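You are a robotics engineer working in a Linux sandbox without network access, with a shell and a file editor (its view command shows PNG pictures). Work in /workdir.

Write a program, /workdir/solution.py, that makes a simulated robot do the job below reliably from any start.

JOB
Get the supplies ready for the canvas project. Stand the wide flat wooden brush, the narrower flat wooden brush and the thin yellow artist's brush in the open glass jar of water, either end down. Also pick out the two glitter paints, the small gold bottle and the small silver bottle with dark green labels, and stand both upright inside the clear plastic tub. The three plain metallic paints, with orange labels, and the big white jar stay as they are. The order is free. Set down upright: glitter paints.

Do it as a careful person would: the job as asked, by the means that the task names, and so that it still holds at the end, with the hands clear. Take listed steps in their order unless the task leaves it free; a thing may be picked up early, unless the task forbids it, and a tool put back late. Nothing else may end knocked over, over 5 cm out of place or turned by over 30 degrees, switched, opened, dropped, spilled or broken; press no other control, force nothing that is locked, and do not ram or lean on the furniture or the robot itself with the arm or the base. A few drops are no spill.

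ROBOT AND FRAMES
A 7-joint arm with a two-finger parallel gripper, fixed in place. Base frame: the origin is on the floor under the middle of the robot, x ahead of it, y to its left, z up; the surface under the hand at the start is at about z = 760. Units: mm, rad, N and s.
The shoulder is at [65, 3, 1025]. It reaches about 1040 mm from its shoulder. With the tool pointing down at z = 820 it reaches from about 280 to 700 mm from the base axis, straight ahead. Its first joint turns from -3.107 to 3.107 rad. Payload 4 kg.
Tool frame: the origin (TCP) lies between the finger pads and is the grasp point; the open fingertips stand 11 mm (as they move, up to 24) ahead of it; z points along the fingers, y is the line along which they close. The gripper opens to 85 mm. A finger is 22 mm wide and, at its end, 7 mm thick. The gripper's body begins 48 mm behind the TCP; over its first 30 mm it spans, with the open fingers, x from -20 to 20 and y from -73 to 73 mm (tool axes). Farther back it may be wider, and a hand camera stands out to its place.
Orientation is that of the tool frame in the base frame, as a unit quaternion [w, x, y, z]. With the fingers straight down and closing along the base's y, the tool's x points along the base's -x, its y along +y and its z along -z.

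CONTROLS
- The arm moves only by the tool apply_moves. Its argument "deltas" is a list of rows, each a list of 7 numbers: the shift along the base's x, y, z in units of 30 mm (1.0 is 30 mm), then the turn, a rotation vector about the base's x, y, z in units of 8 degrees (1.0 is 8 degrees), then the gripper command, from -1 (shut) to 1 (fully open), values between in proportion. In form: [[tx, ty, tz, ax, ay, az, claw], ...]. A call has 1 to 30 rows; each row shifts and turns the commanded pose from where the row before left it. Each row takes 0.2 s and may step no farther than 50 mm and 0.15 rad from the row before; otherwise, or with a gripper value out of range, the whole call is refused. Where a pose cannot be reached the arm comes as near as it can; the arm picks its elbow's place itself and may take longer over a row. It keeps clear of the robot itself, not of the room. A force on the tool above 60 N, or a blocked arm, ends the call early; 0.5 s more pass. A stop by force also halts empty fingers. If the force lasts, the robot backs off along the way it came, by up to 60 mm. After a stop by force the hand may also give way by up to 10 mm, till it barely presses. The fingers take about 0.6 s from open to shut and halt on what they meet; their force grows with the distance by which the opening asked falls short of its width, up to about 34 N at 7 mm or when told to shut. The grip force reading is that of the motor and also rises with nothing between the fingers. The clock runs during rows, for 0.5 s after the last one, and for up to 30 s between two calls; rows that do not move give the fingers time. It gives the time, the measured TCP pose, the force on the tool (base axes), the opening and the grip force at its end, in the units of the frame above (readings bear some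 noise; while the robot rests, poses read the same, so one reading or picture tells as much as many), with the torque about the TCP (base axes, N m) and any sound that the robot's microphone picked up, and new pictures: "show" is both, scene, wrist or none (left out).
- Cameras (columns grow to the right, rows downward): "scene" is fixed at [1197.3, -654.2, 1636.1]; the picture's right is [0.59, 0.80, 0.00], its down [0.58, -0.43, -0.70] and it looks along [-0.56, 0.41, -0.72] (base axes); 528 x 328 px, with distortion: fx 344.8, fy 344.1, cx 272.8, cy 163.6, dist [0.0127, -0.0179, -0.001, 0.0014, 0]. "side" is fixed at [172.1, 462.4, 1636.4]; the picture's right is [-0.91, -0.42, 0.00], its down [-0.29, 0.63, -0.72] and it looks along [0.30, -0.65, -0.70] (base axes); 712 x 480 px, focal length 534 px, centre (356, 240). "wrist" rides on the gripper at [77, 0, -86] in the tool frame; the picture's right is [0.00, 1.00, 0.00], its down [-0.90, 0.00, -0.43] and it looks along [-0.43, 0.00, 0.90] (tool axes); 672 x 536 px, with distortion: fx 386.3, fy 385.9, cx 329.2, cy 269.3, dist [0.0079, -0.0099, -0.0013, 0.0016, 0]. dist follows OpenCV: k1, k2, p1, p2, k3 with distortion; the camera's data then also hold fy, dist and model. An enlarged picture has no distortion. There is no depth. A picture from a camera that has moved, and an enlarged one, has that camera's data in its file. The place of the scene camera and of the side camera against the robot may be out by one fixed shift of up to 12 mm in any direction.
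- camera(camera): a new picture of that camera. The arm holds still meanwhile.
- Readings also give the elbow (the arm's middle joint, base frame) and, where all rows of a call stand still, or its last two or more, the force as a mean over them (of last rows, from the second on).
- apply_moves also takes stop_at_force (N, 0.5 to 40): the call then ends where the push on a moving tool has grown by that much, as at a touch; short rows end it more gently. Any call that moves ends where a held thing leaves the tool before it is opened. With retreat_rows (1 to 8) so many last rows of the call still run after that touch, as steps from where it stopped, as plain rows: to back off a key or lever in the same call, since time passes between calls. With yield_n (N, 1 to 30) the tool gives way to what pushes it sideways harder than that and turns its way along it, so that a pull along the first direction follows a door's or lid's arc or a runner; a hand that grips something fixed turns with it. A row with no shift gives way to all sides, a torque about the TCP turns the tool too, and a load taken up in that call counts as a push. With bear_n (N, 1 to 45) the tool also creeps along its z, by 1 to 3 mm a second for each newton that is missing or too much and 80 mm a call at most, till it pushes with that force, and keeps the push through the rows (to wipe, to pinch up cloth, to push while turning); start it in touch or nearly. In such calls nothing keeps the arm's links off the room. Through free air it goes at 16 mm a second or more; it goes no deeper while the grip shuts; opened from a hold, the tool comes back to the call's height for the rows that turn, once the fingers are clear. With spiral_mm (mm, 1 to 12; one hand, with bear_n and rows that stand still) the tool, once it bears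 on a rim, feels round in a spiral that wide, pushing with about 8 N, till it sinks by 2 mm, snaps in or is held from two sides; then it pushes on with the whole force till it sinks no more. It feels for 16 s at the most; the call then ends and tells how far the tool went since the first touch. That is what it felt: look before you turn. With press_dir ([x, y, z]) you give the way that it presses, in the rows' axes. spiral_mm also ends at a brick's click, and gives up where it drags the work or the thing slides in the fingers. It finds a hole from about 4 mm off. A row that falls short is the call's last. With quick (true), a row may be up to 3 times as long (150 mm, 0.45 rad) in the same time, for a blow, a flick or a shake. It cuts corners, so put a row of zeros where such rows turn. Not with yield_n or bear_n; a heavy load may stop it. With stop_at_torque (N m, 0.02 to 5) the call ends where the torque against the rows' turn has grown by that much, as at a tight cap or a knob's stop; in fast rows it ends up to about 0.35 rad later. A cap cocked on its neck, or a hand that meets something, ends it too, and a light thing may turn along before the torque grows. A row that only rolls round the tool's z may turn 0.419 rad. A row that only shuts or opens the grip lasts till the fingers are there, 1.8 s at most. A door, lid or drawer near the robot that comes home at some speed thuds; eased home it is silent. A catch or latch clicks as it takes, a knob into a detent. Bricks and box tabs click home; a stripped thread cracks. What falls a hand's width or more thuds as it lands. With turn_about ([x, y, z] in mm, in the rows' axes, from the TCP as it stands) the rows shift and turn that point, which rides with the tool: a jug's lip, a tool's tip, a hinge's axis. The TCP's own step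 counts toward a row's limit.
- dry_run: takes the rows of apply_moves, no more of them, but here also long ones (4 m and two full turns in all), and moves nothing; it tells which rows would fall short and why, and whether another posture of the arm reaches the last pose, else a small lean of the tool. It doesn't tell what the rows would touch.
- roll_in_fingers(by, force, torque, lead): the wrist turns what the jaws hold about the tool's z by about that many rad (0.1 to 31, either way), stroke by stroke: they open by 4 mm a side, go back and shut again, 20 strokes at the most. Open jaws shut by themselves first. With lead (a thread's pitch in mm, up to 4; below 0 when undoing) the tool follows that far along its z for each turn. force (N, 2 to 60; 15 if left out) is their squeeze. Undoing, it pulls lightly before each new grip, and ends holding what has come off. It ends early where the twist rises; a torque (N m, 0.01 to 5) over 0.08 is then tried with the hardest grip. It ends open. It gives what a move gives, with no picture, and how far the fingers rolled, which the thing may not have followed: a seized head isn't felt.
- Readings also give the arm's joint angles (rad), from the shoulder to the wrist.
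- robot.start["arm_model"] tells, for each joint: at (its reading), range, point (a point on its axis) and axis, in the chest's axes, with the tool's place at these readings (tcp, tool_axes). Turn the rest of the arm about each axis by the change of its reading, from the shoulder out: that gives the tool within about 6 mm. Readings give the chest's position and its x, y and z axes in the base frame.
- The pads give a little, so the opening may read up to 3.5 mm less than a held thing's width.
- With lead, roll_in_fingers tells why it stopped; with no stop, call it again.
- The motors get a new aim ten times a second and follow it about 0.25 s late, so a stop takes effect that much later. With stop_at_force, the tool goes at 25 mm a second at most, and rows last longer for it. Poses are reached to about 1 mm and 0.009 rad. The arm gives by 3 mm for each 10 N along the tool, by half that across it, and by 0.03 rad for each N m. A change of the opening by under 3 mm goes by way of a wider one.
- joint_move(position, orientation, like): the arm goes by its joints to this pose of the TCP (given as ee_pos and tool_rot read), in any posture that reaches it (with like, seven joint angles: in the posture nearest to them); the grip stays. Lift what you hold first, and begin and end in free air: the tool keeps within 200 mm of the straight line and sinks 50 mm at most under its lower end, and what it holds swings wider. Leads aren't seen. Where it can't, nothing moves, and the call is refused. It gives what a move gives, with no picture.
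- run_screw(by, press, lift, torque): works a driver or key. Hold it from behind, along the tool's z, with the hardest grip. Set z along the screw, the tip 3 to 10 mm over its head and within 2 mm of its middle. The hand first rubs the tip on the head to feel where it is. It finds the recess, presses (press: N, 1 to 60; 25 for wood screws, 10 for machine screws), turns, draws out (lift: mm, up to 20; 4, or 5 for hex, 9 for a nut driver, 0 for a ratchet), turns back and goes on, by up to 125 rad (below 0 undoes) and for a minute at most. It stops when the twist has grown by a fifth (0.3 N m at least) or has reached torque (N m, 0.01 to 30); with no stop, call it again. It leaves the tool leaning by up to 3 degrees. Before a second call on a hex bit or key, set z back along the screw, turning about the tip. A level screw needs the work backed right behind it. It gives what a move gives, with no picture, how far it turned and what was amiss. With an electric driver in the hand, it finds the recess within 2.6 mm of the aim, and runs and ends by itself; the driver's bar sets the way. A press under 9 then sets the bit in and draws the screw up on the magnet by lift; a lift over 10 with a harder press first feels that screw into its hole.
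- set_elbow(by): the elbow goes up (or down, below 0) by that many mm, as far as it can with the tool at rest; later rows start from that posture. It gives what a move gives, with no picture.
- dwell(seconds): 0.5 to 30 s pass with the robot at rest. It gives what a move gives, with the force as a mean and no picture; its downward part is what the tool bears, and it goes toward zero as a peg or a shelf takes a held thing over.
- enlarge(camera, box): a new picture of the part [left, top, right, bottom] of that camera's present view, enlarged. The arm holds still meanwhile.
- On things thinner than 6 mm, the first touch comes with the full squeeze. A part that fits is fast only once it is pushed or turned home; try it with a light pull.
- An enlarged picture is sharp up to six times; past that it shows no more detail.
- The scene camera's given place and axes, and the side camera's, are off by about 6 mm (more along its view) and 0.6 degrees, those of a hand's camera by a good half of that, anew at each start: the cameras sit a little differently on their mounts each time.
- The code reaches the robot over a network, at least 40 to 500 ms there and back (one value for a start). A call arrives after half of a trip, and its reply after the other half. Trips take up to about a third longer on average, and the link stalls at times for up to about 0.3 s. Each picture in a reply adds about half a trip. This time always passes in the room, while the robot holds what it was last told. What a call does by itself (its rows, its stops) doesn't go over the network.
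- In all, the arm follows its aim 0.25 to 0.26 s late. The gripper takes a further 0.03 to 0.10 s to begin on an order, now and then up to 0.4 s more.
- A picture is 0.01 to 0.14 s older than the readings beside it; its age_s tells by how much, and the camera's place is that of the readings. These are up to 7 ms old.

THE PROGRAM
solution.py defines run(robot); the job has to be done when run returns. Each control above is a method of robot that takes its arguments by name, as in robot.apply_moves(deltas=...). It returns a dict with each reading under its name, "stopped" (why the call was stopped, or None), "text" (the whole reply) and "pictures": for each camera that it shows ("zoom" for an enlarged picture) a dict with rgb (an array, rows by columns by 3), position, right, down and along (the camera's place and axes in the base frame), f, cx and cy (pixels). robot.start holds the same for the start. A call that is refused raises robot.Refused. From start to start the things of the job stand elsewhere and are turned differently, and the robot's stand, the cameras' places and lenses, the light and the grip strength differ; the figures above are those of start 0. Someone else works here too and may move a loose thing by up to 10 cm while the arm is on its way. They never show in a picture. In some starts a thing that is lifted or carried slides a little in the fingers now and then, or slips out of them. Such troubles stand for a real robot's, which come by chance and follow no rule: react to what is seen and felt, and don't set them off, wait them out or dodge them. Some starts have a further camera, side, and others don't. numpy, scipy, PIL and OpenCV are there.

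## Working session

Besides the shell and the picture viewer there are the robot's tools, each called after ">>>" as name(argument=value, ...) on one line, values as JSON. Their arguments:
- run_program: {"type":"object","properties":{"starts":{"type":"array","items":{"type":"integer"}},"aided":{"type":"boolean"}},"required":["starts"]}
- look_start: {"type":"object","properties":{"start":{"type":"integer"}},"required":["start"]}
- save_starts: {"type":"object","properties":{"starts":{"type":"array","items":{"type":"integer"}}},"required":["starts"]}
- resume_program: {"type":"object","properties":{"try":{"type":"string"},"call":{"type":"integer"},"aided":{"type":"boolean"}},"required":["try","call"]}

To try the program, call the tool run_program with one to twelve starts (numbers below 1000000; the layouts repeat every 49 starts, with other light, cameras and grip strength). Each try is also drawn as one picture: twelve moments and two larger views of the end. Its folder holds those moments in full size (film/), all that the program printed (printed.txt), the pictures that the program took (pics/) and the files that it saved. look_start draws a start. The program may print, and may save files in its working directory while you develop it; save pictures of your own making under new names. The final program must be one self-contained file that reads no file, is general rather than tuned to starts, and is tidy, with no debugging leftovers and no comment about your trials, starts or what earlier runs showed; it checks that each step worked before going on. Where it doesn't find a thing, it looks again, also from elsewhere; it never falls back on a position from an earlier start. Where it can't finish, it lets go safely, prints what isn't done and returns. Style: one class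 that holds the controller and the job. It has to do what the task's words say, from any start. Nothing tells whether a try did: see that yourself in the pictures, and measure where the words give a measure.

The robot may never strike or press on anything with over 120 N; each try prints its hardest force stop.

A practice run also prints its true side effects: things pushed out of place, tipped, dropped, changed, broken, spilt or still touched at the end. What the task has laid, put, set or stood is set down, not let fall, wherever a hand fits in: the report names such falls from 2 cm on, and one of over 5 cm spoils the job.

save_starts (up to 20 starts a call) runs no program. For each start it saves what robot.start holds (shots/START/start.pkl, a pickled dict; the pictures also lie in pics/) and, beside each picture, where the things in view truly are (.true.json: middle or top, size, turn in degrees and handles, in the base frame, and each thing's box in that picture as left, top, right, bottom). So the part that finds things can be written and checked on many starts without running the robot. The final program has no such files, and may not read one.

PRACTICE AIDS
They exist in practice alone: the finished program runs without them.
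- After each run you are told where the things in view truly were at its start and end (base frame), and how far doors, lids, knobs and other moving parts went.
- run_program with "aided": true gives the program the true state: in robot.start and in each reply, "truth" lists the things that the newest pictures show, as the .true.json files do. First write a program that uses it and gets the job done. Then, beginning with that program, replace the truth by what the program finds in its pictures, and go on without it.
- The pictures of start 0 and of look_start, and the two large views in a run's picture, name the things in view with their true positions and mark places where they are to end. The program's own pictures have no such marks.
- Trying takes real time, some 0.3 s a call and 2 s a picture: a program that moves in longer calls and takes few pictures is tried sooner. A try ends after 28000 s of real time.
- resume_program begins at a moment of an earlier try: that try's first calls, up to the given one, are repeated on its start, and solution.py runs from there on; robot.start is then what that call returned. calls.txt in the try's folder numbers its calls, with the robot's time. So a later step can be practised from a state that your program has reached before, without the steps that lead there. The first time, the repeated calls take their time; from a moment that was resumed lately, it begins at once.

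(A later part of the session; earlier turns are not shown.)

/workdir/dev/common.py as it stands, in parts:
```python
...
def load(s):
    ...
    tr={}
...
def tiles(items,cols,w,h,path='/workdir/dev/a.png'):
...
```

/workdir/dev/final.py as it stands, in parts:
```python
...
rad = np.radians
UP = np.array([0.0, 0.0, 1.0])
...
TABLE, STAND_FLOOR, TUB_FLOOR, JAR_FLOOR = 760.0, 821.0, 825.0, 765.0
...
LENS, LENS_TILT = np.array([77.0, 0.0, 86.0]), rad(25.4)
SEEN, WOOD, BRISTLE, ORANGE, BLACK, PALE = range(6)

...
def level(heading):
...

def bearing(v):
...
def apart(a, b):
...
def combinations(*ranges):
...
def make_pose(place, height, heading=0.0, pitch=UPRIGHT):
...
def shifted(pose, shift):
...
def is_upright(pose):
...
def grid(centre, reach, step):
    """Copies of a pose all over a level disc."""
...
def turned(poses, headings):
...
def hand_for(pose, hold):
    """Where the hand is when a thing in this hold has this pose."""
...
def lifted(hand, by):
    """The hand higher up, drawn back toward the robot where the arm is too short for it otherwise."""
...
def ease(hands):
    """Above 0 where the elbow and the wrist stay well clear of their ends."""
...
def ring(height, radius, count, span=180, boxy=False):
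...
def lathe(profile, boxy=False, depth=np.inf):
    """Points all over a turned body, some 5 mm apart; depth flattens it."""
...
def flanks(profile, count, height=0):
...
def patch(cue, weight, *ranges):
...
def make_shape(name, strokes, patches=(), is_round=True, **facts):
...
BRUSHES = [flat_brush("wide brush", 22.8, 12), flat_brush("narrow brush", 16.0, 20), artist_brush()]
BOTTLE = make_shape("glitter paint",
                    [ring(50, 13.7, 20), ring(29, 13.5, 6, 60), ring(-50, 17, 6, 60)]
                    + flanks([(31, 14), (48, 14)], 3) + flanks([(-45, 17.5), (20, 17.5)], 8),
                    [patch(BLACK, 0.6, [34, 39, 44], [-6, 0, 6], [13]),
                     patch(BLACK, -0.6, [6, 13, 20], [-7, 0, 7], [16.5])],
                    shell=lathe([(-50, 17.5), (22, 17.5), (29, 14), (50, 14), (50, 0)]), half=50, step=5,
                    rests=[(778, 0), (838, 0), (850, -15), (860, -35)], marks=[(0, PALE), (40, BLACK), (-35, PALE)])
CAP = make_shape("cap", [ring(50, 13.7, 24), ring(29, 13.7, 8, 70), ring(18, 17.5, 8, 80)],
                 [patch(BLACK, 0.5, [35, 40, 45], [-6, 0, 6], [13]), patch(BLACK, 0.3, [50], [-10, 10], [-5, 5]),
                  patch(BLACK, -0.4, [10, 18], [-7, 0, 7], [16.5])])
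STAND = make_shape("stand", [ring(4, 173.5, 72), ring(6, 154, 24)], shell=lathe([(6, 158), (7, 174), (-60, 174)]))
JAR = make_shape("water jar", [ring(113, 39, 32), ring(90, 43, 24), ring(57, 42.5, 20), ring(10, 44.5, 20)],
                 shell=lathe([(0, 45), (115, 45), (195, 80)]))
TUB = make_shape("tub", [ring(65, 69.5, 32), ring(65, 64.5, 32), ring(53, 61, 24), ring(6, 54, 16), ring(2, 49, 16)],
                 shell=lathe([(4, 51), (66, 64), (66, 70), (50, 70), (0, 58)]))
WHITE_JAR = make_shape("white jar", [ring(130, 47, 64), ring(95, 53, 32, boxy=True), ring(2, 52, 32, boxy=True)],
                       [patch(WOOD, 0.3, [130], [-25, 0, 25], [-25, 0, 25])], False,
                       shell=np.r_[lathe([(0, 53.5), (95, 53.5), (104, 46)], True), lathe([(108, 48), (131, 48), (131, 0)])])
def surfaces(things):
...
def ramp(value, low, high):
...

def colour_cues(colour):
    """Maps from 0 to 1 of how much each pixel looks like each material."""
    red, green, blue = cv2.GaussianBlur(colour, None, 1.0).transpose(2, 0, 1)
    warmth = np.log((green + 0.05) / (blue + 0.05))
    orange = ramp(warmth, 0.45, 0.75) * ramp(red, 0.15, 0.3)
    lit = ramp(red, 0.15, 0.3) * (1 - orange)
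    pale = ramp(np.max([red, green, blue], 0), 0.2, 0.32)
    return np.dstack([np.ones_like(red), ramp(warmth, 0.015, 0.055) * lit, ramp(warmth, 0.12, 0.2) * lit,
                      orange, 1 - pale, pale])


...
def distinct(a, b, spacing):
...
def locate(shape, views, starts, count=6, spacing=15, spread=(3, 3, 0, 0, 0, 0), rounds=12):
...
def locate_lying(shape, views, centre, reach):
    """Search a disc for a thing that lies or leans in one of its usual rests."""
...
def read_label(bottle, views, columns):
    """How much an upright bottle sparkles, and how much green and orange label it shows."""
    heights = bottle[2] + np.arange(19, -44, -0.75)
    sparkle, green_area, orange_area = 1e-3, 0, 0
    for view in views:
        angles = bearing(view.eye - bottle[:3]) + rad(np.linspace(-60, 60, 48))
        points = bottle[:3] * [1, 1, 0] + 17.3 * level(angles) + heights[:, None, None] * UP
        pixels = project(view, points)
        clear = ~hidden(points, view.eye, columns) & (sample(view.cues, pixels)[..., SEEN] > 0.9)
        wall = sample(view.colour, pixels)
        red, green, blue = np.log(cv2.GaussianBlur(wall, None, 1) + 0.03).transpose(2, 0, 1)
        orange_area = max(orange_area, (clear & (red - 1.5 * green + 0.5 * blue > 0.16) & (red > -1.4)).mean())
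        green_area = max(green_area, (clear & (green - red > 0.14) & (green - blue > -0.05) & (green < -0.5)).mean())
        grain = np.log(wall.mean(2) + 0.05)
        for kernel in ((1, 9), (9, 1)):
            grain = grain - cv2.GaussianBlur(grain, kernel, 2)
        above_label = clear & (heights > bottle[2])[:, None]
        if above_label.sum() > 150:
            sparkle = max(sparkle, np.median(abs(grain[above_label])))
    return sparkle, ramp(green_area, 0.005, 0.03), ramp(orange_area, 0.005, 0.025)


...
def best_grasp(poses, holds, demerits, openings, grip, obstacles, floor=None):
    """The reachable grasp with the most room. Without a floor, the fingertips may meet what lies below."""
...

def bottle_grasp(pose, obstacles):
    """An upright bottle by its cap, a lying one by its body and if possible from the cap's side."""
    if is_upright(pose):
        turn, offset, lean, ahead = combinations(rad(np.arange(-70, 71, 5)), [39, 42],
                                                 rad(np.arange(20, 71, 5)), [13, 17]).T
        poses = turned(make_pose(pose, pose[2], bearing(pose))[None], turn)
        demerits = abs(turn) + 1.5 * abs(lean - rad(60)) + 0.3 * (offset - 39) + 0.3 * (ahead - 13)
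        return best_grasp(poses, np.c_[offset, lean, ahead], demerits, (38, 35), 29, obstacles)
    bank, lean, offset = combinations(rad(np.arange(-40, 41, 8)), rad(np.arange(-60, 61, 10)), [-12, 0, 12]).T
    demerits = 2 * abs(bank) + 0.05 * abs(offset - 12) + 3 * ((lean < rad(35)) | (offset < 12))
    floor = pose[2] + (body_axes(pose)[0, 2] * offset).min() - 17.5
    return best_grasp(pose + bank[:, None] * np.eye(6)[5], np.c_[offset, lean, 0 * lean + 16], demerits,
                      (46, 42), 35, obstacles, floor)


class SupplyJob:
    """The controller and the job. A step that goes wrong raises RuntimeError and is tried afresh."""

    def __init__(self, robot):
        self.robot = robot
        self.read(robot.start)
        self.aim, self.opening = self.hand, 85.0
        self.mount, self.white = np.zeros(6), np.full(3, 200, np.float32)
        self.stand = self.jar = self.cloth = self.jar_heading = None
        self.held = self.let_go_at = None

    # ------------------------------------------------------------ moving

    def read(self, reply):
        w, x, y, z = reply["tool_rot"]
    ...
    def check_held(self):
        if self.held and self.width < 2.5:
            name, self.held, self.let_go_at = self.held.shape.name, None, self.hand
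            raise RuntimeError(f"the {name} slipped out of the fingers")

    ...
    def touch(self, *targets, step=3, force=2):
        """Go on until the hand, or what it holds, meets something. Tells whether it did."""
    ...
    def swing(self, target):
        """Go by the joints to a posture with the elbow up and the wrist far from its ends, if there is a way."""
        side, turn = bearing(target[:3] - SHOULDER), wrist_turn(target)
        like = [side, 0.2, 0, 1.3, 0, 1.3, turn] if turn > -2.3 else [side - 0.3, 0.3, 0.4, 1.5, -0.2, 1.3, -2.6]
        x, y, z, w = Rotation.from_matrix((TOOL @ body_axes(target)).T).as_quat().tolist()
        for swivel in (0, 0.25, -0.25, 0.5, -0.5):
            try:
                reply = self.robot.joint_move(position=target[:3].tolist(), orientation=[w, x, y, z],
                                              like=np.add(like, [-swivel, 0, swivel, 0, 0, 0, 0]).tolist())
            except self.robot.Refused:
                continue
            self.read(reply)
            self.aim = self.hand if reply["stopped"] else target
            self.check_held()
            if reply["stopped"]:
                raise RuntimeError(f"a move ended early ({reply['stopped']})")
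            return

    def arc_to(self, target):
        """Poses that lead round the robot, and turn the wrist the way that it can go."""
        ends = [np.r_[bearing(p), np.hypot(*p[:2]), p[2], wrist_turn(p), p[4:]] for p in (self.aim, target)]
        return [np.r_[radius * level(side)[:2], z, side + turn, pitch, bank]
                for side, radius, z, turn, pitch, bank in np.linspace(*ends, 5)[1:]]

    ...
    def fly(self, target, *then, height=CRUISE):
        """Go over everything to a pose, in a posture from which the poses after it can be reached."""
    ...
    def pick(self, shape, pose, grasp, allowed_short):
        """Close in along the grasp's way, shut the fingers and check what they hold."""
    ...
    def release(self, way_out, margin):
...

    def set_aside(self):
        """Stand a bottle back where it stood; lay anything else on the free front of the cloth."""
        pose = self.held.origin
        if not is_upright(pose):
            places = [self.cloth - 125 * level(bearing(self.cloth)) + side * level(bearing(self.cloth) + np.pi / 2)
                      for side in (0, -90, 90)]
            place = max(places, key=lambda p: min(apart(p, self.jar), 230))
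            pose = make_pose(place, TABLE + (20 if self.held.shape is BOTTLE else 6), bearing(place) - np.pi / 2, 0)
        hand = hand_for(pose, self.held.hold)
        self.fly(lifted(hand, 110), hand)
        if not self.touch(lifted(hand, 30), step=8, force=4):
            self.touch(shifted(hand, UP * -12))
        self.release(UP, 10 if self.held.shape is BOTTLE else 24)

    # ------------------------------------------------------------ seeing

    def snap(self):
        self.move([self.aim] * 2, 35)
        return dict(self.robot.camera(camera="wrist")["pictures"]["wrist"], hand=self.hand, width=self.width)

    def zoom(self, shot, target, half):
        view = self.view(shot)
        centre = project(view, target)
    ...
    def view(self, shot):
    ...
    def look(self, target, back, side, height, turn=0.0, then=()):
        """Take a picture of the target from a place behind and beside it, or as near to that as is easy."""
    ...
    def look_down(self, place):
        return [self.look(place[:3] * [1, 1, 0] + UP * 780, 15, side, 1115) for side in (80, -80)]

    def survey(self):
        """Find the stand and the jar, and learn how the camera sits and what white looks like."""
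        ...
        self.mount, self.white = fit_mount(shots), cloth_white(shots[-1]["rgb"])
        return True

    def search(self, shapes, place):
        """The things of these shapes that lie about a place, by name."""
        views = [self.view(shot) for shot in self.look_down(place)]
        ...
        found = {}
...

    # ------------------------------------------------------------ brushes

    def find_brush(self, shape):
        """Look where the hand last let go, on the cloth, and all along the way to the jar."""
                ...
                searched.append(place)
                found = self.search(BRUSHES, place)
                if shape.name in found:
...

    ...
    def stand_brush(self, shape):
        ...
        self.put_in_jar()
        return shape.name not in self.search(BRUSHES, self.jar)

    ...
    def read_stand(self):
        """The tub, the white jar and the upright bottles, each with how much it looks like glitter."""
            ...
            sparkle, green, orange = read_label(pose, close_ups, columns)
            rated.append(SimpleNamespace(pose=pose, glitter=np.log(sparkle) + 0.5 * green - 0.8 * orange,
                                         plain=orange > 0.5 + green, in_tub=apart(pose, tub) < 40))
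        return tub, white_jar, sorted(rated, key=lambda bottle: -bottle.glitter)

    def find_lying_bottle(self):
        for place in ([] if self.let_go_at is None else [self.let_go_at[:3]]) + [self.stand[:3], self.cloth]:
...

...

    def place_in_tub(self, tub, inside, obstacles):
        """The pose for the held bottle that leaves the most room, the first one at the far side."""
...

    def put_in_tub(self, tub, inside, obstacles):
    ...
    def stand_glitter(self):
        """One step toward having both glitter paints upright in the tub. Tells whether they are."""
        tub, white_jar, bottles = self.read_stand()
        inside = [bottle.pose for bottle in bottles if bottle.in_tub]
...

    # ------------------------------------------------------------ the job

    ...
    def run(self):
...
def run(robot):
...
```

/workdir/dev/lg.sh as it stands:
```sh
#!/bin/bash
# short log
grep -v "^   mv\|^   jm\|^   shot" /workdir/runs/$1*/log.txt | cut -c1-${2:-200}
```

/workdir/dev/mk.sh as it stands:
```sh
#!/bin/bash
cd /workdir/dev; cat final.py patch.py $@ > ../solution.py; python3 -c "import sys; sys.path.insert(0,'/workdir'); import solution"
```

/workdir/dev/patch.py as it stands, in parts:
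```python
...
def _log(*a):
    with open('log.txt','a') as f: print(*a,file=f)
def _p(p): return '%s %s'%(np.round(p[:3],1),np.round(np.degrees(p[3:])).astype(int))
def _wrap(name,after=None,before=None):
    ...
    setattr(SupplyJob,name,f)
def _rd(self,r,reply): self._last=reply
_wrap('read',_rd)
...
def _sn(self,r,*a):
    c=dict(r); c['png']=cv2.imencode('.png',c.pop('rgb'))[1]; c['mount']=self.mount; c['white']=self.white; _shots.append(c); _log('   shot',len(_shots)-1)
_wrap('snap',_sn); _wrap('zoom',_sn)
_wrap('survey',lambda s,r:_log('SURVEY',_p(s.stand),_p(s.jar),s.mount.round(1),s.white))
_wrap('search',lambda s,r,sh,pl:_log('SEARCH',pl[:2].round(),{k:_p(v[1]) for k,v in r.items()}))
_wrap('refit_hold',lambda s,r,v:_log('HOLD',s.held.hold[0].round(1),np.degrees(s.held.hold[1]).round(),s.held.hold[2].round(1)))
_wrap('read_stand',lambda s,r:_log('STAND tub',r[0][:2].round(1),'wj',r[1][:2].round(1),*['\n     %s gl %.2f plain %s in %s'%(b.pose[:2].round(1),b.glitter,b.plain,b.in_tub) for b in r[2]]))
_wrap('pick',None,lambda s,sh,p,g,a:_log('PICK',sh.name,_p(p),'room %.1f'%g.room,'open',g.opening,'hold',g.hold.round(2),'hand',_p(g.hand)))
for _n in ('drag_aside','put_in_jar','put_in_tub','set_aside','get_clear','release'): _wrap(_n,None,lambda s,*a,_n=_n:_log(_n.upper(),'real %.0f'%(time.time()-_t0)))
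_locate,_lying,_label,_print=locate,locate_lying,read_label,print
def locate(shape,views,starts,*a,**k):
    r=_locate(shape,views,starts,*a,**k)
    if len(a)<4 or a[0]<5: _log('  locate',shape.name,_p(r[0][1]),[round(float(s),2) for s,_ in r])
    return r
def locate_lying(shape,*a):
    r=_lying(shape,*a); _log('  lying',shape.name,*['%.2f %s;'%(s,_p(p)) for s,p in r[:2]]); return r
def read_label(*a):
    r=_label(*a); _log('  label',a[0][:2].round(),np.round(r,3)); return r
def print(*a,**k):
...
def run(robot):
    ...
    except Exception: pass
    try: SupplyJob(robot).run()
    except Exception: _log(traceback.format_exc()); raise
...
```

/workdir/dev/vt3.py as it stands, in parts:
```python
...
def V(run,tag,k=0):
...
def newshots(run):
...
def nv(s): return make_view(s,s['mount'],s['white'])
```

View /workdir/dev/a.png

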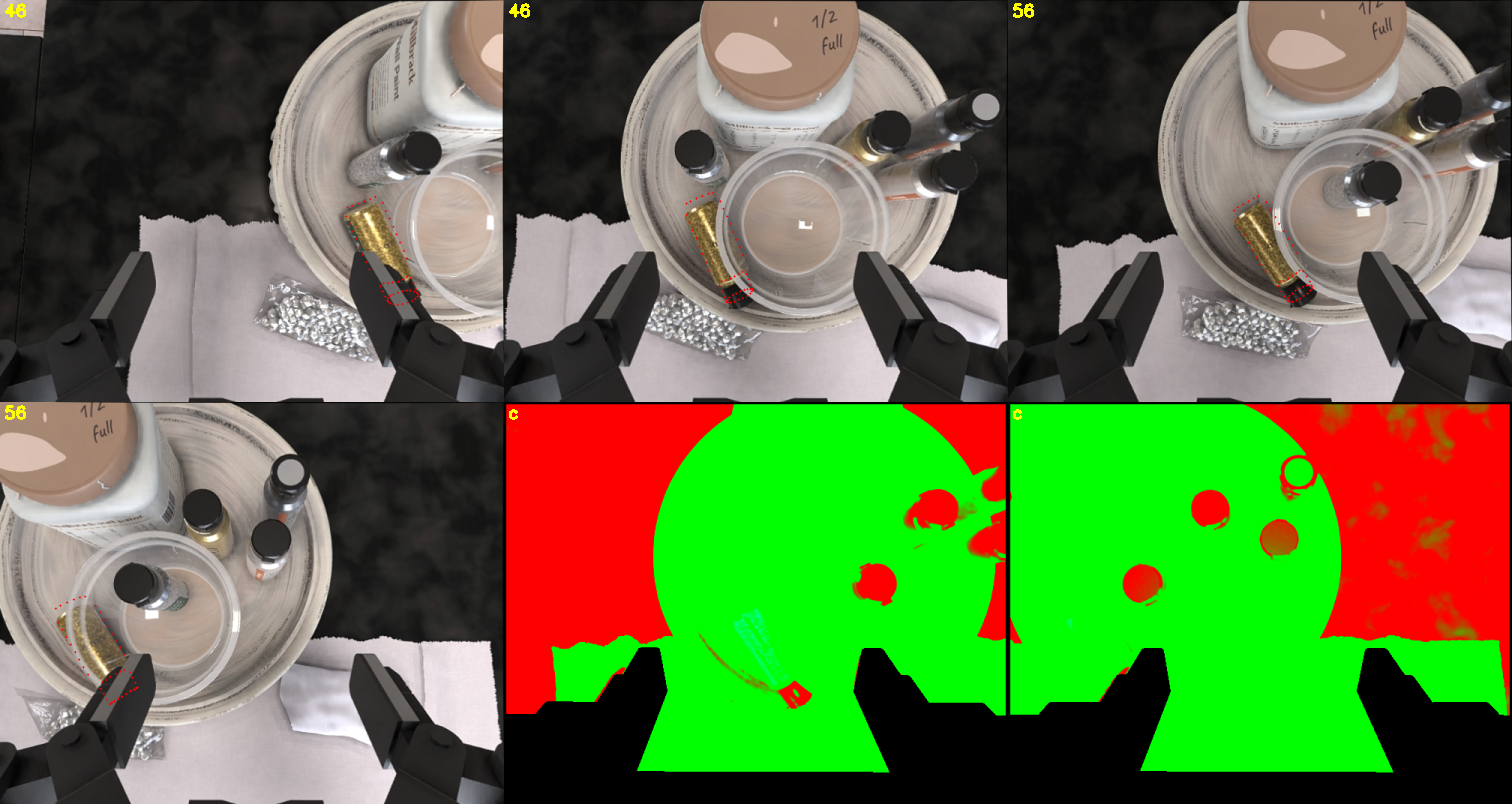

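```bash
cd /workdir/dev; cat > t_gr.py <<'E'
from vt3 import *
S=newshots('016')
vs=[nv(S[i]) for i in (46,55,41)]+[V('012_start1051','end0') or V('011_start1051','end0'),V('012_start1051','end1'),V('012_start1032','end0')]
T=[]
for v in vs:
    if v is None: continue
    g=v.colour.mean(2); r=g
    for k in ((1,7),(7,1)): r=r-cv2.GaussianBlur(r,k,1.5)
    e=cv2.medianBlur(np.uint8(np.clip(abs(r)*3000,0,255)),7)
    T+=[('',v.rgb),(str(np.median(e)),e*3.0)]
tiles(T,4,400,320)
E
python3 -c "
import pickle;print(sorted(pickle.load(open('cal.pkl','rb'))))"; python3 t_gr.py
```

```text
['011_start1032', '012_start1029', '012_start1034', '012_start1035', '012_start1040', '012_start1042', '012_start1045', '012_start1051', '012_start1055', '012_start1057']Traceback (most recent call last):
  File "/workdir/dev/t_gr.py", line 3, in <module>
    vs=[nv(S[i]) for i in (46,55,41)]+[V('012_start1051','end0') or V('011_start1051','end0'),V('012_start1051','end1'),V('012_start1032','end0')]
                                                                                                                        ~^^^^^^^^^^^^^^^^^^^^^^^^
  File "/workdir/dev/vt3.py", line 8, in V
    _c.clear(); S=shots(run); x=CAL[run]; A=np.array([[0,-1,0],[-np.cos(.4433),0,np.sin(.4433)],[-np.sin(.4433),0,-np.cos(.4433)]])
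                  ~~~~~^^^^^
  File "/workdir/dev/common.py", line 35, in shots
    d=glob.glob(f'/workdir/runs/{run}*')[0]; S=pickle.load(open(d+'/shots.pkl','rb'))
      ~~~~~~~~~~~~~~~~~~~~~~~~~~~~~~~~~~^^^
IndexError: list index out of range
```

```bash
cd /workdir/dev; sed -i "s/V('012_start1032','end0')/V('012_start1034','end0')/" t_gr.py; python3 t_gr.py && echo ok
```

```text
ok
```

View /workdir/dev/a.png

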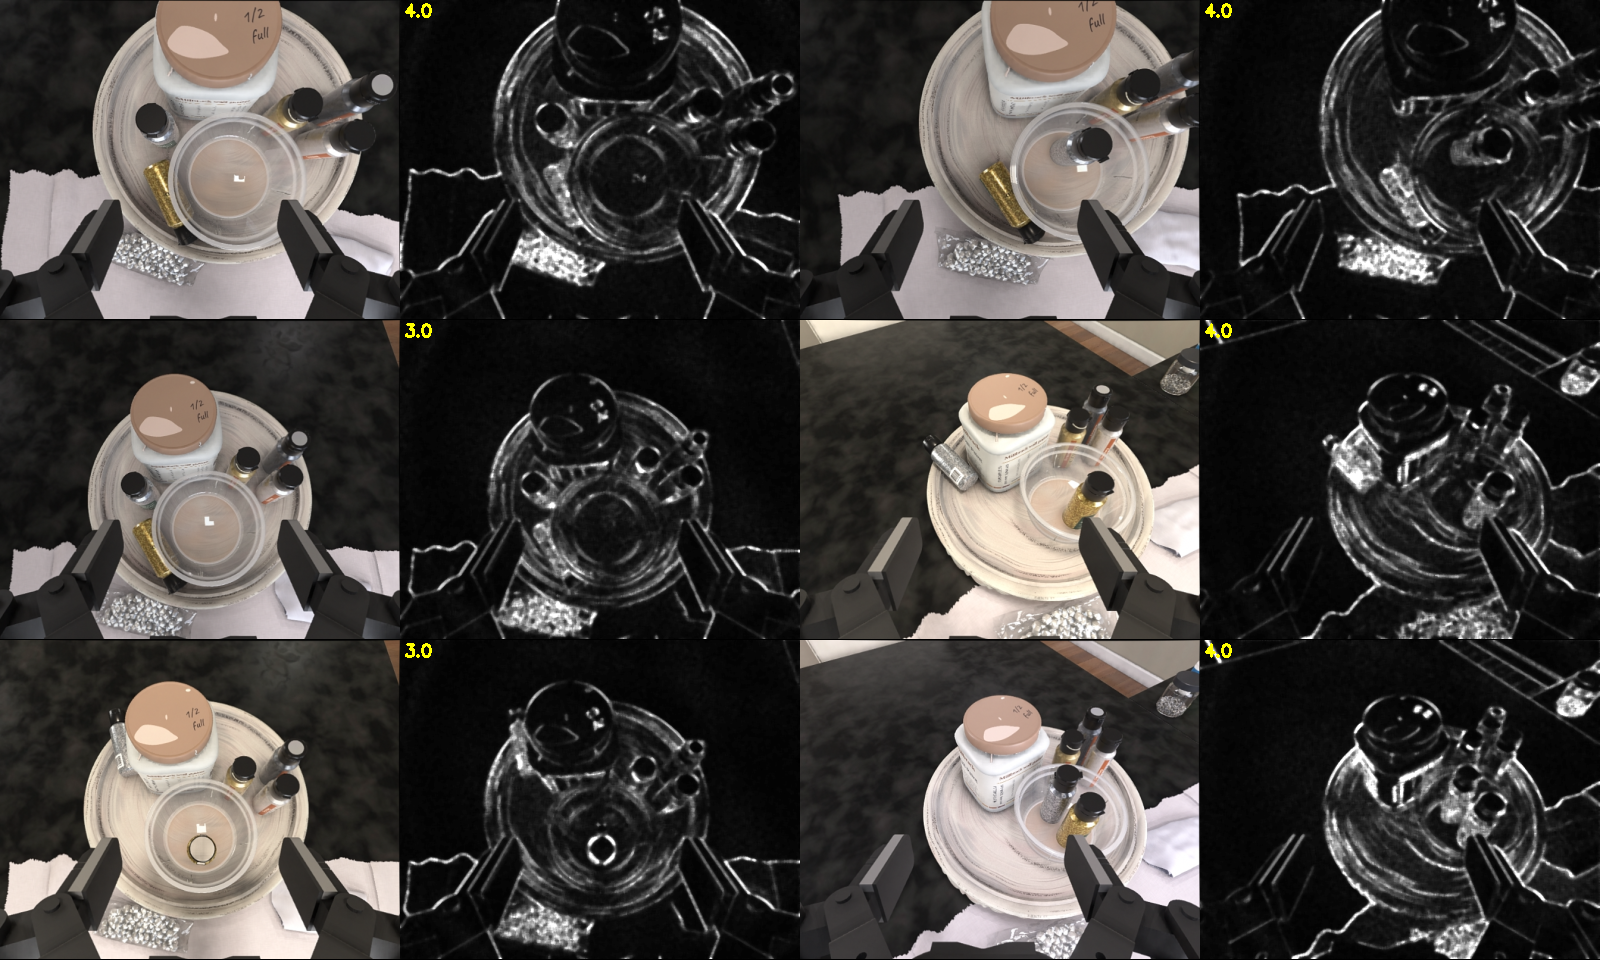

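```bash
cd /workdir/dev; python3 - <<'E'
s=open('final.py').read()
s=s.replace("BLACK, PALE = range(6)","BLACK, GLITTER = range(6)")
s=s.replace('''    pale = ramp(np.max([red, green, blue], 0), 0.2, 0.32)
    return np.dstack([np.ones_like(red), ramp(warmth, 0.015, 0.055) * lit, ramp(warmth, 0.12, 0.2) * lit,
                      orange, 1 - pale, pale])
''','''    black = 1 - ramp(np.max([red, green, blue], 0), 0.2, 0.32)
    grain = cv2.medianBlur(np.uint8(np.minimum(3000 * abs(speckle(colour.mean(2), 1.5)), 255)), 7)
    return np.dstack([np.ones_like(red), ramp(warmth, 0.015, 0.055) * lit, ramp(warmth, 0.12, 0.2) * lit,
                      orange, black, ramp(grain / 3000, 0.004, 0.011)])
''')
s=s.replace('''def colour_cues(colour):''','''def speckle(grey, size):
    """What is left of a picture without its smooth parts and its level and upright stripes."""
    for kernel in ((1, 9), (9, 1)):
        grey = grey - cv2.GaussianBlur(grey, kernel, size)
    return grey


def colour_cues(colour):''')
s=s.replace('''        grain = np.log(wall.mean(2) + 0.05)
        for kernel in ((1, 9), (9, 1)):
            grain = grain - cv2.GaussianBlur(grain, kernel, 2)
''','''        grain = speckle(np.log(wall.mean(2) + 0.05), 2)
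''')
a=s.index('BOTTLE = make_shape('); b=s.index('CAP = make_shape(')
s=s[:a]+'''BOTTLE = make_shape("paint bottle",
                    [ring(50, 13.7, 20), ring(29, 13.5, 6, 60), ring(-50, 17, 6, 60)]
                    + flanks([(31, 14), (48, 14)], 3) + flanks([(-45, 17.5), (20, 17.5)], 8),
                    [patch(BLACK, 0.6, [34, 39, 44], [-6, 0, 6], [13]),
                     patch(BLACK, -0.6, [6, 13, 20], [-7, 0, 7], [16.5])],
                    shell=lathe([(-50, 17.5), (22, 17.5), (29, 14), (50, 14), (50, 0)]), half=50)
FALLEN = make_shape("fallen paint bottle",
                    [ring(50, 13.7, 6, 90), ring(28, 13.5, 6, 70), ring(-50, 17, 10, 90)]
                    + flanks([(31, 14), (48, 14)], 4) + flanks([(-47, 17.5), (18, 17.5), (25, 14)], 12),
                    [patch(BLACK, 0.5, [33, 39, 45], [-7, 0, 7], [12]),
                     patch(GLITTER, -0.3, [36, 42], [-5, 0, 5], [13]),
                     patch(GLITTER, 0.8, np.linspace(-42, 18, 7), [-9, 0, 9], [16]),
                     patch(GLITTER, -0.4, np.linspace(-42, 18, 5), [-26, 26], [0]),
                     patch(GLITTER, -0.3, [-64], [-9, 0, 9], [0])],
                    shell=BOTTLE.shell, half=50, step=5, marks=[(0, GLITTER), (40, BLACK), (-35, GLITTER)],
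                    rests=[(778, 0), (798, 0), (840, 0), (852, -17), (863, -40)])
'''+s[b:]
open('final.py','w').write(s)
E
cat > t_ly.py <<'E'
from vt3 import *
S=newshots('016')
L=open(glob.glob('/workdir/runs/016*')[0]+'/log.txt').read().split('\n')
ids=[int(L[i-1].split()[1]) for i,l in enumerate(L) if 'lying glitter' in l]
P=lambda p:'%s %s'%(p[:3].round(),np.degrees(p[3:5]).round())
def go(vs,c):
    t=time.time(); r=locate_lying(FALLEN,vs,np.array(c),210); print(*['%.2f %s;'%(s,P(p)) for s,p in r],round(time.time()-t,1))
for i in ids[:3]:
    for ks in ((0,1),(0,1,3,5,7)): go([nv(S[i-k]) for k in ks],[858,-20,800])
print('none'); go([nv(S[i]) for i in (32,34,36)],[858,-20,800])
go([V('012_start1051','end%d'%k) for k in (0,1)],[900,0,800])
for r in RUNS[1:7]: go([V(r,'end%d'%k) for k in (0,1)],[858,-20,800])
E
python3 t_ly.py
```

```text
1.35 [807.  -2. 836.] [208.  -3.]; 1.29 [ 861. -200.  840.] [348.   5.]; 1.24 [ 853. -190.  851.] [348. -15.]; 1.19 [ 832. -188.  854.] [317. -24.]; 1.16 [1002. -166.  853.] [ 29. -16.]; 1.7
1.44 [808.  -1. 837.] [210.  -1.]; 1.43 [808.  -1. 837.] [210.  -1.]; 1.41 [806.  -0. 841.] [207.  -6.]; 0.90 [ 865. -211.  830.] [-1.  6.]; 0.89 [754.  14. 845.] [302.  -3.]; 3.1
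1.41 [807.  -0. 837.] [205.   3.]; 1.35 [801.  -3. 814.] [208.   3.]; 1.11 [736.   6. 801.] [309.  -2.]; 1.10 [738.   9. 802.] [303.   3.]; 1.05 [832. 142. 860.] [351. -36.]; 1.3
1.54 [807.  -1. 837.] [209.   0.]; 1.53 [807.  -1. 837.] [209.  -0.]; 1.24 [806.  -1. 823.] [206.   0.]; 1.08 [746.   8. 831.] [311.  -5.]; 1.03 [737.   2. 842.] [324.   6.]; 2.8
1.42 [807.  -1. 840.] [206.   2.]; 1.26 [799.  -4. 803.] [208.  -3.]; 1.08 [788.   5. 782.] [222.   2.]; 1.07 [1018. -169.  864.] [238. -19.]; 1.06 [738.   9. 800.] [302.   5.]; 1.3
1.51 [807.  -2. 838.] [209.  -1.]; 1.49 [807.  -1. 839.] [207.  -1.]; 1.49 [807.  -1. 839.] [207.  -1.]; 1.08 [814. 140. 846.] [321.   5.]; 1.08 [743.   4. 835.] [318.  -6.]; 2.8
none
1.11 [816. 144. 836.] [317.   2.]; 1.05 [880.  74. 845.] [ 71. -35.]; 1.02 [805. 155. 848.] [343. -14.]; 0.99 [879.  29. 867.] [103. -43.]; 0.99 [799. 166. 843.] [10.  2.]; 2.1
1.41 [992.  44. 844.] [7. 4.]; 1.35 [824. 173. 844.] [294. -14.]; 1.34 [985.  42. 858.] [ 12. -44.]; 1.33 [988.  43. 853.] [ 14. -38.]; 1.22 [992.  37. 856.] [ -4. -47.]; 1.7
1.30 [823. 174. 855.] [295.  -0.]; 1.12 [824. 183. 871.] [308. -27.]; 1.06 [ 836. -203.  837.] [180. -10.]; 1.04 [ 841. -200.  842.] [192.   7.]; 1.03 [1001.   16.  875.] [ 33. -45.]; 1.6
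1.55 [819. 167. 850.] [301. -14.]; 1.43 [827. 165. 849.] [290. -22.]; 1.09 [ 835. -203.  842.] [183.  -6.]; 1.07 [1014.   43.  840.] [99. 12.]; 1.06 [924.  95. 834.] [11. -0.]; 1.6
1.42 [830. 101. 803.] [294.  12.]; 1.32 [833. 106. 789.] [294.   8.]; 1.17 [830. 102. 776.] [72.  8.]; 0.96 [929.  -4. 841.] [8. 8.]; 0.95 [1005.  -90.  873.] [ 21. -35.]; 1.0
1.12 [ 798. -188.  873.] [ 37. -30.]; 0.99 [808. 166. 869.] [357. -34.]; 0.93 [ 823. -198.  795.] [322.  -0.]; 0.93 [ 876. -139.  851.] [284.  -5.]; 0.93 [ 864. -197.  799.] [197.  -4.]; 1.2
0.90 [857.  54. 844.] [ 28. -20.]; 0.82 [828.  64. 867.] [ 75. -42.]; 0.76 [1020.    8.  839.] [123.   3.]; 0.75 [1031.  -43.  864.] [ 25. -39.]; 0.71 [1045.   44.  763.] [118. -15.]; 0.9
1.06 [872.   3. 857.] [261. -41.]; 1.06 [869.   6. 870.] [ 25. -36.]; 1.01 [868.   5. 860.] [256. -41.]; 0.98 [866.  18. 866.] [  7. -45.]; 0.96 [878.   3. 844.] [289.   1.]; 1.1
```

```bash
cd /workdir/dev; python3 - <<'E'
s=open('final.py').read()
# swing without swivel variants
a=s.index('        for swivel in (0, 0.25'); b=s.index('    def arc_to(')
s=s[:a]+'''        try:
            reply = self.robot.joint_move(position=target[:3].tolist(), orientation=[w, x, y, z],
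                                          like=[float(angle) for angle in like])
        except self.robot.Refused:
            return
        self.read(reply)
        self.aim = self.hand if reply["stopped"] else target
        self.check_held()
        if reply["stopped"]:
            raise RuntimeError(f"a move ended early ({reply['stopped']})")

'''+s[b:]
a=s.index('def bottle_grasp('); b=s.index('class SupplyJob')
s=s[:a]+'''def bottle_grasp(pose, obstacles):
    """An upright bottle by its cap, from above and from the robot's side."""
    turn, offset, lean, ahead = combinations(rad(np.arange(-70, 71, 5)), [39, 42], rad(np.arange(20, 71, 5)), [13, 17]).T
    poses = turned(make_pose(pose, pose[2], bearing(pose))[None], turn)
    demerits = abs(turn) + 1.5 * abs(lean - rad(60)) + 0.3 * (offset - 39) + 0.3 * (ahead - 13)
    return best_grasp(poses, np.c_[offset, lean, ahead], demerits, (38, 35), 29, obstacles)


def underside(bottle):
    return bottle[2] - 50 * abs(np.sin(bottle[4])) - 17.5 * np.cos(bottle[4])


def fits_tub(offset, lean):
    """Whether a bottle held so can be stood in the tub."""
    return (lean > rad(15)) & (offset + 40 * lean > 38)


def fallen_grasp(pose, obstacles):
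    """A lying bottle by its cap or its body, if possible so that it can go straight into the tub."""
    options = []
    for offsets, openings, grip in (([39], (40, 35), 29), ([-36, -24, -12, 0, 12], (46, 41), 35)):
        bank, offset, lean = combinations(rad(np.arange(-32, 33, 8)), offsets, rad(np.arange(-70, 71, 10))).T
        demerits = 2 * abs(bank) + 0.5 * abs(lean - rad(40)) + 0.01 * abs(offset) + 3 * ~fits_tub(offset, lean)
        options.append(best_grasp(pose + bank[:, None] * np.eye(6)[5], np.c_[offset, lean, 0 * lean + 15], demerits,
                                  openings, grip, obstacles, underside(pose)))
    return max(options, key=lambda option: option.merit)


'''+s[b:]
a=s.index('    def set_aside('); b=s.index('    # ------------------------------------------------------------ seeing')
s=s[:a]+'''    def set_aside(self):
        """Stand a bottle back where it stood; lay anything else on the free front of the cloth."""
        is_bottle, hand = self.held.shape is BOTTLE, hand_for(self.held.origin, self.held.hold)
        if not is_upright(self.held.origin):
            front = bearing(self.cloth)
            poses = np.array([make_pose(self.cloth - 125 * level(front) + side * level(front + np.pi / 2),
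                                        TABLE + (20 if is_bottle else 6), front + turn, 0)
                              for side, turn in combinations([0, -90, 90], rad([-90, -60, -120]))])
            hands = hand_for(poses, self.held.hold)
            hand = hands[np.argmax(apart(poses, self.jar).clip(max=230) + 500 * ease(hands).clip(max=0.1))]
        self.fly(lifted(hand, 110), hand)
        if not self.touch(lifted(hand, 30), step=8, force=4):
            self.touch(shifted(hand, UP * -12))
        self.release(UP, 10 if is_bottle else 24)

'''+s[b:]
a=s.index('    def search(self'); b=s.index('    # ------------------------------------------------------------ brushes')
s=s[:a]+s[b:]
s=s.replace('''    def find_brush(self, shape):''','''    def search(self, place):
        """The brushes that lie about a place, by name."""
        views = [self.view(shot) for shot in self.look_down(place)]
        fits = [(score, pose, shape) for shape in BRUSHES for score, pose in locate_lying(shape, views, place, 210)]
        found = {}
        for score, pose, shape in sorted(fits, key=lambda fit: -fit[0]):
            if (score > 1.2 and shape.name not in found and apart(pose, self.jar) > 50
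                    and all(distinct(pose, other, 14) for _, other in found.values())):
                found[shape.name] = shape, pose
        return found

    def find_brush(self, shape):''')
s=s.replace("found = self.search(BRUSHES, place)","found = self.search(place)").replace("self.search(BRUSHES, self.jar)","self.search(self.jar)")
s=s.replace('''        return [self.look(place[:3] * [1, 1, 0] + UP * 780, 15, side, 1115) for side in (80, -80)]

    def survey''','''        return [self.look(place[:3] * [1, 1, 0] + UP * 780, 15, side, 1115) for side in (80, -80)]

    def survey''')
s=s.replace("        return True\n\n\n    # ----","        return True\n\n    # ----")
s=s.replace('''        return tub, white_jar, sorted(rated, key=lambda bottle: -bottle.glitter)
''','''        rated.sort(key=lambda bottle: -bottle.glitter)
        if len(rated) == 5:
            self.glitter_bar = (rated[1].glitter + rated[2].glitter) / 2
        return tub, white_jar, rated, views
''')
s=s.replace('''            rated.append(SimpleNamespace(pose=pose, glitter=np.log(sparkle) + 0.5 * green - 0.8 * orange,
                                         plain=orange > 0.5 + green, in_tub=apart(pose, tub) < 40))
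''','''            rated.append(SimpleNamespace(pose=pose, glitter=np.log(sparkle) + 0.5 * green - 0.8 * orange))
''')
s=s.replace('''        self.held = self.let_go_at = None

''','''        self.held = self.let_go_at = None
        self.glitter_bar = -3.9

''',1)
a=s.index('    def find_lying_bottle('); b=s.index('    def place_in_tub(')
s=s[:a]+'''    def find_fallen(self, stand_views):
        """Look for lying bottles where the hand last let go, then on the stand, then all round it."""
        places = [] if self.let_go_at is None else [self.let_go_at[:3]]
        places += [self.stand[:3] + reach * level(bearing(self.stand) + rad(turn))
                   for reach, turn in ((0, 0), (250, 180), (280, 100), (280, -100), (450, 150), (450, -150))]
        for place in places:
            views = stand_views + [self.view(shot) for shot in self.look_down(place)]
            found = []
            for score, pose in locate_lying(FALLEN, views, place, 230):
                floor = STAND_FLOOR if apart(pose, self.stand) < 175 else TABLE
                if (score > 1.25 and not is_upright(pose) and -8 < underside(pose) - floor < 30
                        and all(apart(pose, other) > 30 for other in found)):
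                    found.append(pose)
            if found:
                return found
        return []

    def pick_bottle(self, pose, grasp):
        above = lifted(shifted(grasp.hand, 30 * grasp.way_out), 50)
        self.grip(grasp.opening)
        self.fly(above, grasp.hand, lifted(grasp.hand, 110))
        score, _ = locate(CAP if is_upright(pose) else FALLEN, [self.view(self.snap())], grid(pose, 4, 2), 2, 3)[0]
        if score < 0.6:
            raise RuntimeError("the glitter paint is no longer where it was")
        self.pick(BOTTLE, pose, grasp, 4)

'''+s[b:]
a=s.index('        tub, white_jar, bottles = self.read_stand()'); b=s.index('    # ------------------------------------------------------------ the job')
s=s[:a]+'''        tub, white_jar, bottles, views = self.read_stand()
        glitter = [bottle.pose for bottle in bottles[:2] if bottle.glitter > self.glitter_bar]
        inside = [pose for pose in glitter if apart(pose, tub) < 40]
        if len(inside) == 2:
            return True
        fallen = self.find_fallen(views)[:2 - len(glitter)] if len(glitter) < 2 else []
        choices = []
        for pose in fallen + [pose for pose in glitter if apart(pose, tub) >= 40]:
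            things = [(BOTTLE, other) for other in [bottle.pose for bottle in bottles] + fallen if other is not pose]
            obstacles = surfaces(things + [(STAND, self.stand), (TUB, tub), (WHITE_JAR, white_jar), (JAR, self.jar)])
            plan = bottle_grasp if is_upright(pose) else fallen_grasp
            choices.append((plan(pose, obstacles[apart(obstacles, pose) < 260]), pose, obstacles))
        if not choices:
            raise RuntimeError("a glitter paint can't be seen")
        grasp, pose, obstacles = max(choices, key=lambda choice: choice[0].merit + 20 * (apart(choice[1], tub) < 40))
        if grasp.room < -3:
            raise RuntimeError("the fingers have no room at the glitter paint")
        self.pick_bottle(pose, grasp)
        if fits_tub(*grasp.hold[:2]):
            self.put_in_tub(tub, inside, obstacles)
        else:
            self.set_aside()
        return False

'''+s[b:]
s=s.replace('name, self.held, self.let_go_at = self.held.shape.name','name, self.held, self.let_go_at = self.held.shape.name')
open('final.py','w').write(s)
p=open('patch.py').read()
p=p.replace("lambda s,r,sh,pl:_log('SEARCH'","lambda s,r,pl:_log('SEARCH'")
p=p.replace("""*['\\n     %s gl %.2f plain %s in %s'%(b.pose[:2].round(1),b.glitter,b.plain,b.in_tub) for b in r[2]]""","""'bar %.2f'%s.glitter_bar,*['%s %.2f'%(b.pose[:2].round(),b.glitter) for b in r[2]]""")
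p=p.replace("r=_label(*a); _log('  label',a[0][:2].round(),np.round(r,3)); return r","r=_label(*a); _log('   label',a[0][:2].round(),np.round(r,3)); return r")
p=p.replace("def _p(p): return '%s %s'%(np.round(p[:3],1),np.round(np.degrees(p[3:])).astype(int))","np.set_printoptions(suppress=True)\ndef _p(p): return '%s %s'%(np.round(p[:3],1),np.round(np.degrees(p[3:])).astype(int))")
p=p.replace("[round(float(s),2) for s,_ in r])","[round(float(s),2) for s,_ in r[:7]])")
p=p.replace("for s,p in r[:2]]","for s,p in r[:3 if shape is FALLEN else 1]]")
p=p.replace("def _rd(self,r,reply): self._last=reply","""_truth={}
def _rd(self,r,reply):
    self._last=reply""")
p=p.replace("c['white']=self.white;","c['white']=self.white; c['T']=dict(_truth);")
p=p.replace("""    try: SupplyJob(robot).run()""","""    job=SupplyJob(robot); _am=robot.apply_moves; _cam=robot.camera; rng=np.random.default_rng(); st={'held':None,'left':0}
    def cam(**k):
        r=_cam(**k)
        for t in r.get('truth') or []: _truth[t['name']]=t
        return r
    def am(deltas,**k):
        if job.held is not st['held']:
            st['held']=job.held; st['left']=-1
            if job.held and DROPS.get(job.held.shape.name,0)>0 and rng.random()<DROP_P:
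                DROPS[job.held.shape.name]-=1; st['left']=rng.uniform(*DROP_AT[job.held.shape is BOTTLE])
        if st['left']>0 and job.held:
            deltas=[list(d) for d in deltas]
            for i,d in enumerate(deltas):
                st['left']-=30*np.linalg.norm(d[:3])
                if st['left']<=0:
                    deltas=(deltas+[[0]*6+[-1]]*3)[:30]
                    for e in deltas[i:i+3]: e[6]=(job.width+8)/42.5-1
                    deltas+=[[0]*6+[-1]]*min(3,30-len(deltas)); _log('DROP INJECTED row',i); break
        return _am(deltas=deltas,**k)
    robot.apply_moves=am; robot.camera=cam
    if SKIP: job.stand_brush=lambda shape:True
    if SKIP_PAINT: job.stand_glitter=lambda:True
    try: job.run()""")
p+="DROPS={}; DROP_P=0.8; DROP_AT={True:(30,230),False:(20,900)}; SKIP=SKIP_PAINT=False\n"
open('patch.py','w').write(p)
E
sed -i 's/grep -v "^   mv\\|^   jm\\|^   shot"/grep -v "^   [a-zJ]"/' lg.sh; cat lg.sh
echo "DROPS={'paint bottle':2}; SKIP=True" > x2.py; bash mk.sh x2.py; grep -n "PALE\|\.plain\|in_tub\b" final.py; grep -n "def survey" -A14 final.py
```

```text
#!/bin/bash
# short log
grep -v "^   [a-zJ]" /workdir/runs/$1*/log.txt | cut -c1-${2:-200}
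958:    def place_in_tub(self, tub, inside, obstacles):
972:    def put_in_tub(self, tub, inside, obstacles):
973:        pose = self.place_in_tub(tub, inside, obstacles)
1009:            self.put_in_tub(tub, inside, obstacles)
770:    def survey(self):
771-        """Find the stand and the jar, and learn how the camera sits and what white looks like."""
772-        (self.stand, self.jar), shots = self.scan(STAND, JAR)
773-        self.cloth = self.stand[:3] * [1, 1, 0] - 235 * level(bearing(self.stand)) + UP * 780
774-        shots = sorted(shots, key=lambda shot: apart(shot["hand"], self.cloth))[:2]
775-        shots += self.look_round_stand()[0] + [self.look(self.cloth, -130, 0, 1100, -np.pi)]
776-        shots += self.look_down(self.cloth)
777-        self.mount, self.white = fit_mount(shots), cloth_white(shots[-1]["rgb"])
778-        return True
779-
780-    # ------------------------------------------------------------ brushes
781-
782-    def search(self, place):
783-        """The brushes that lie about a place, by name."""
784-        views = [self.view(shot) for shot in self.look_down(place)]
```

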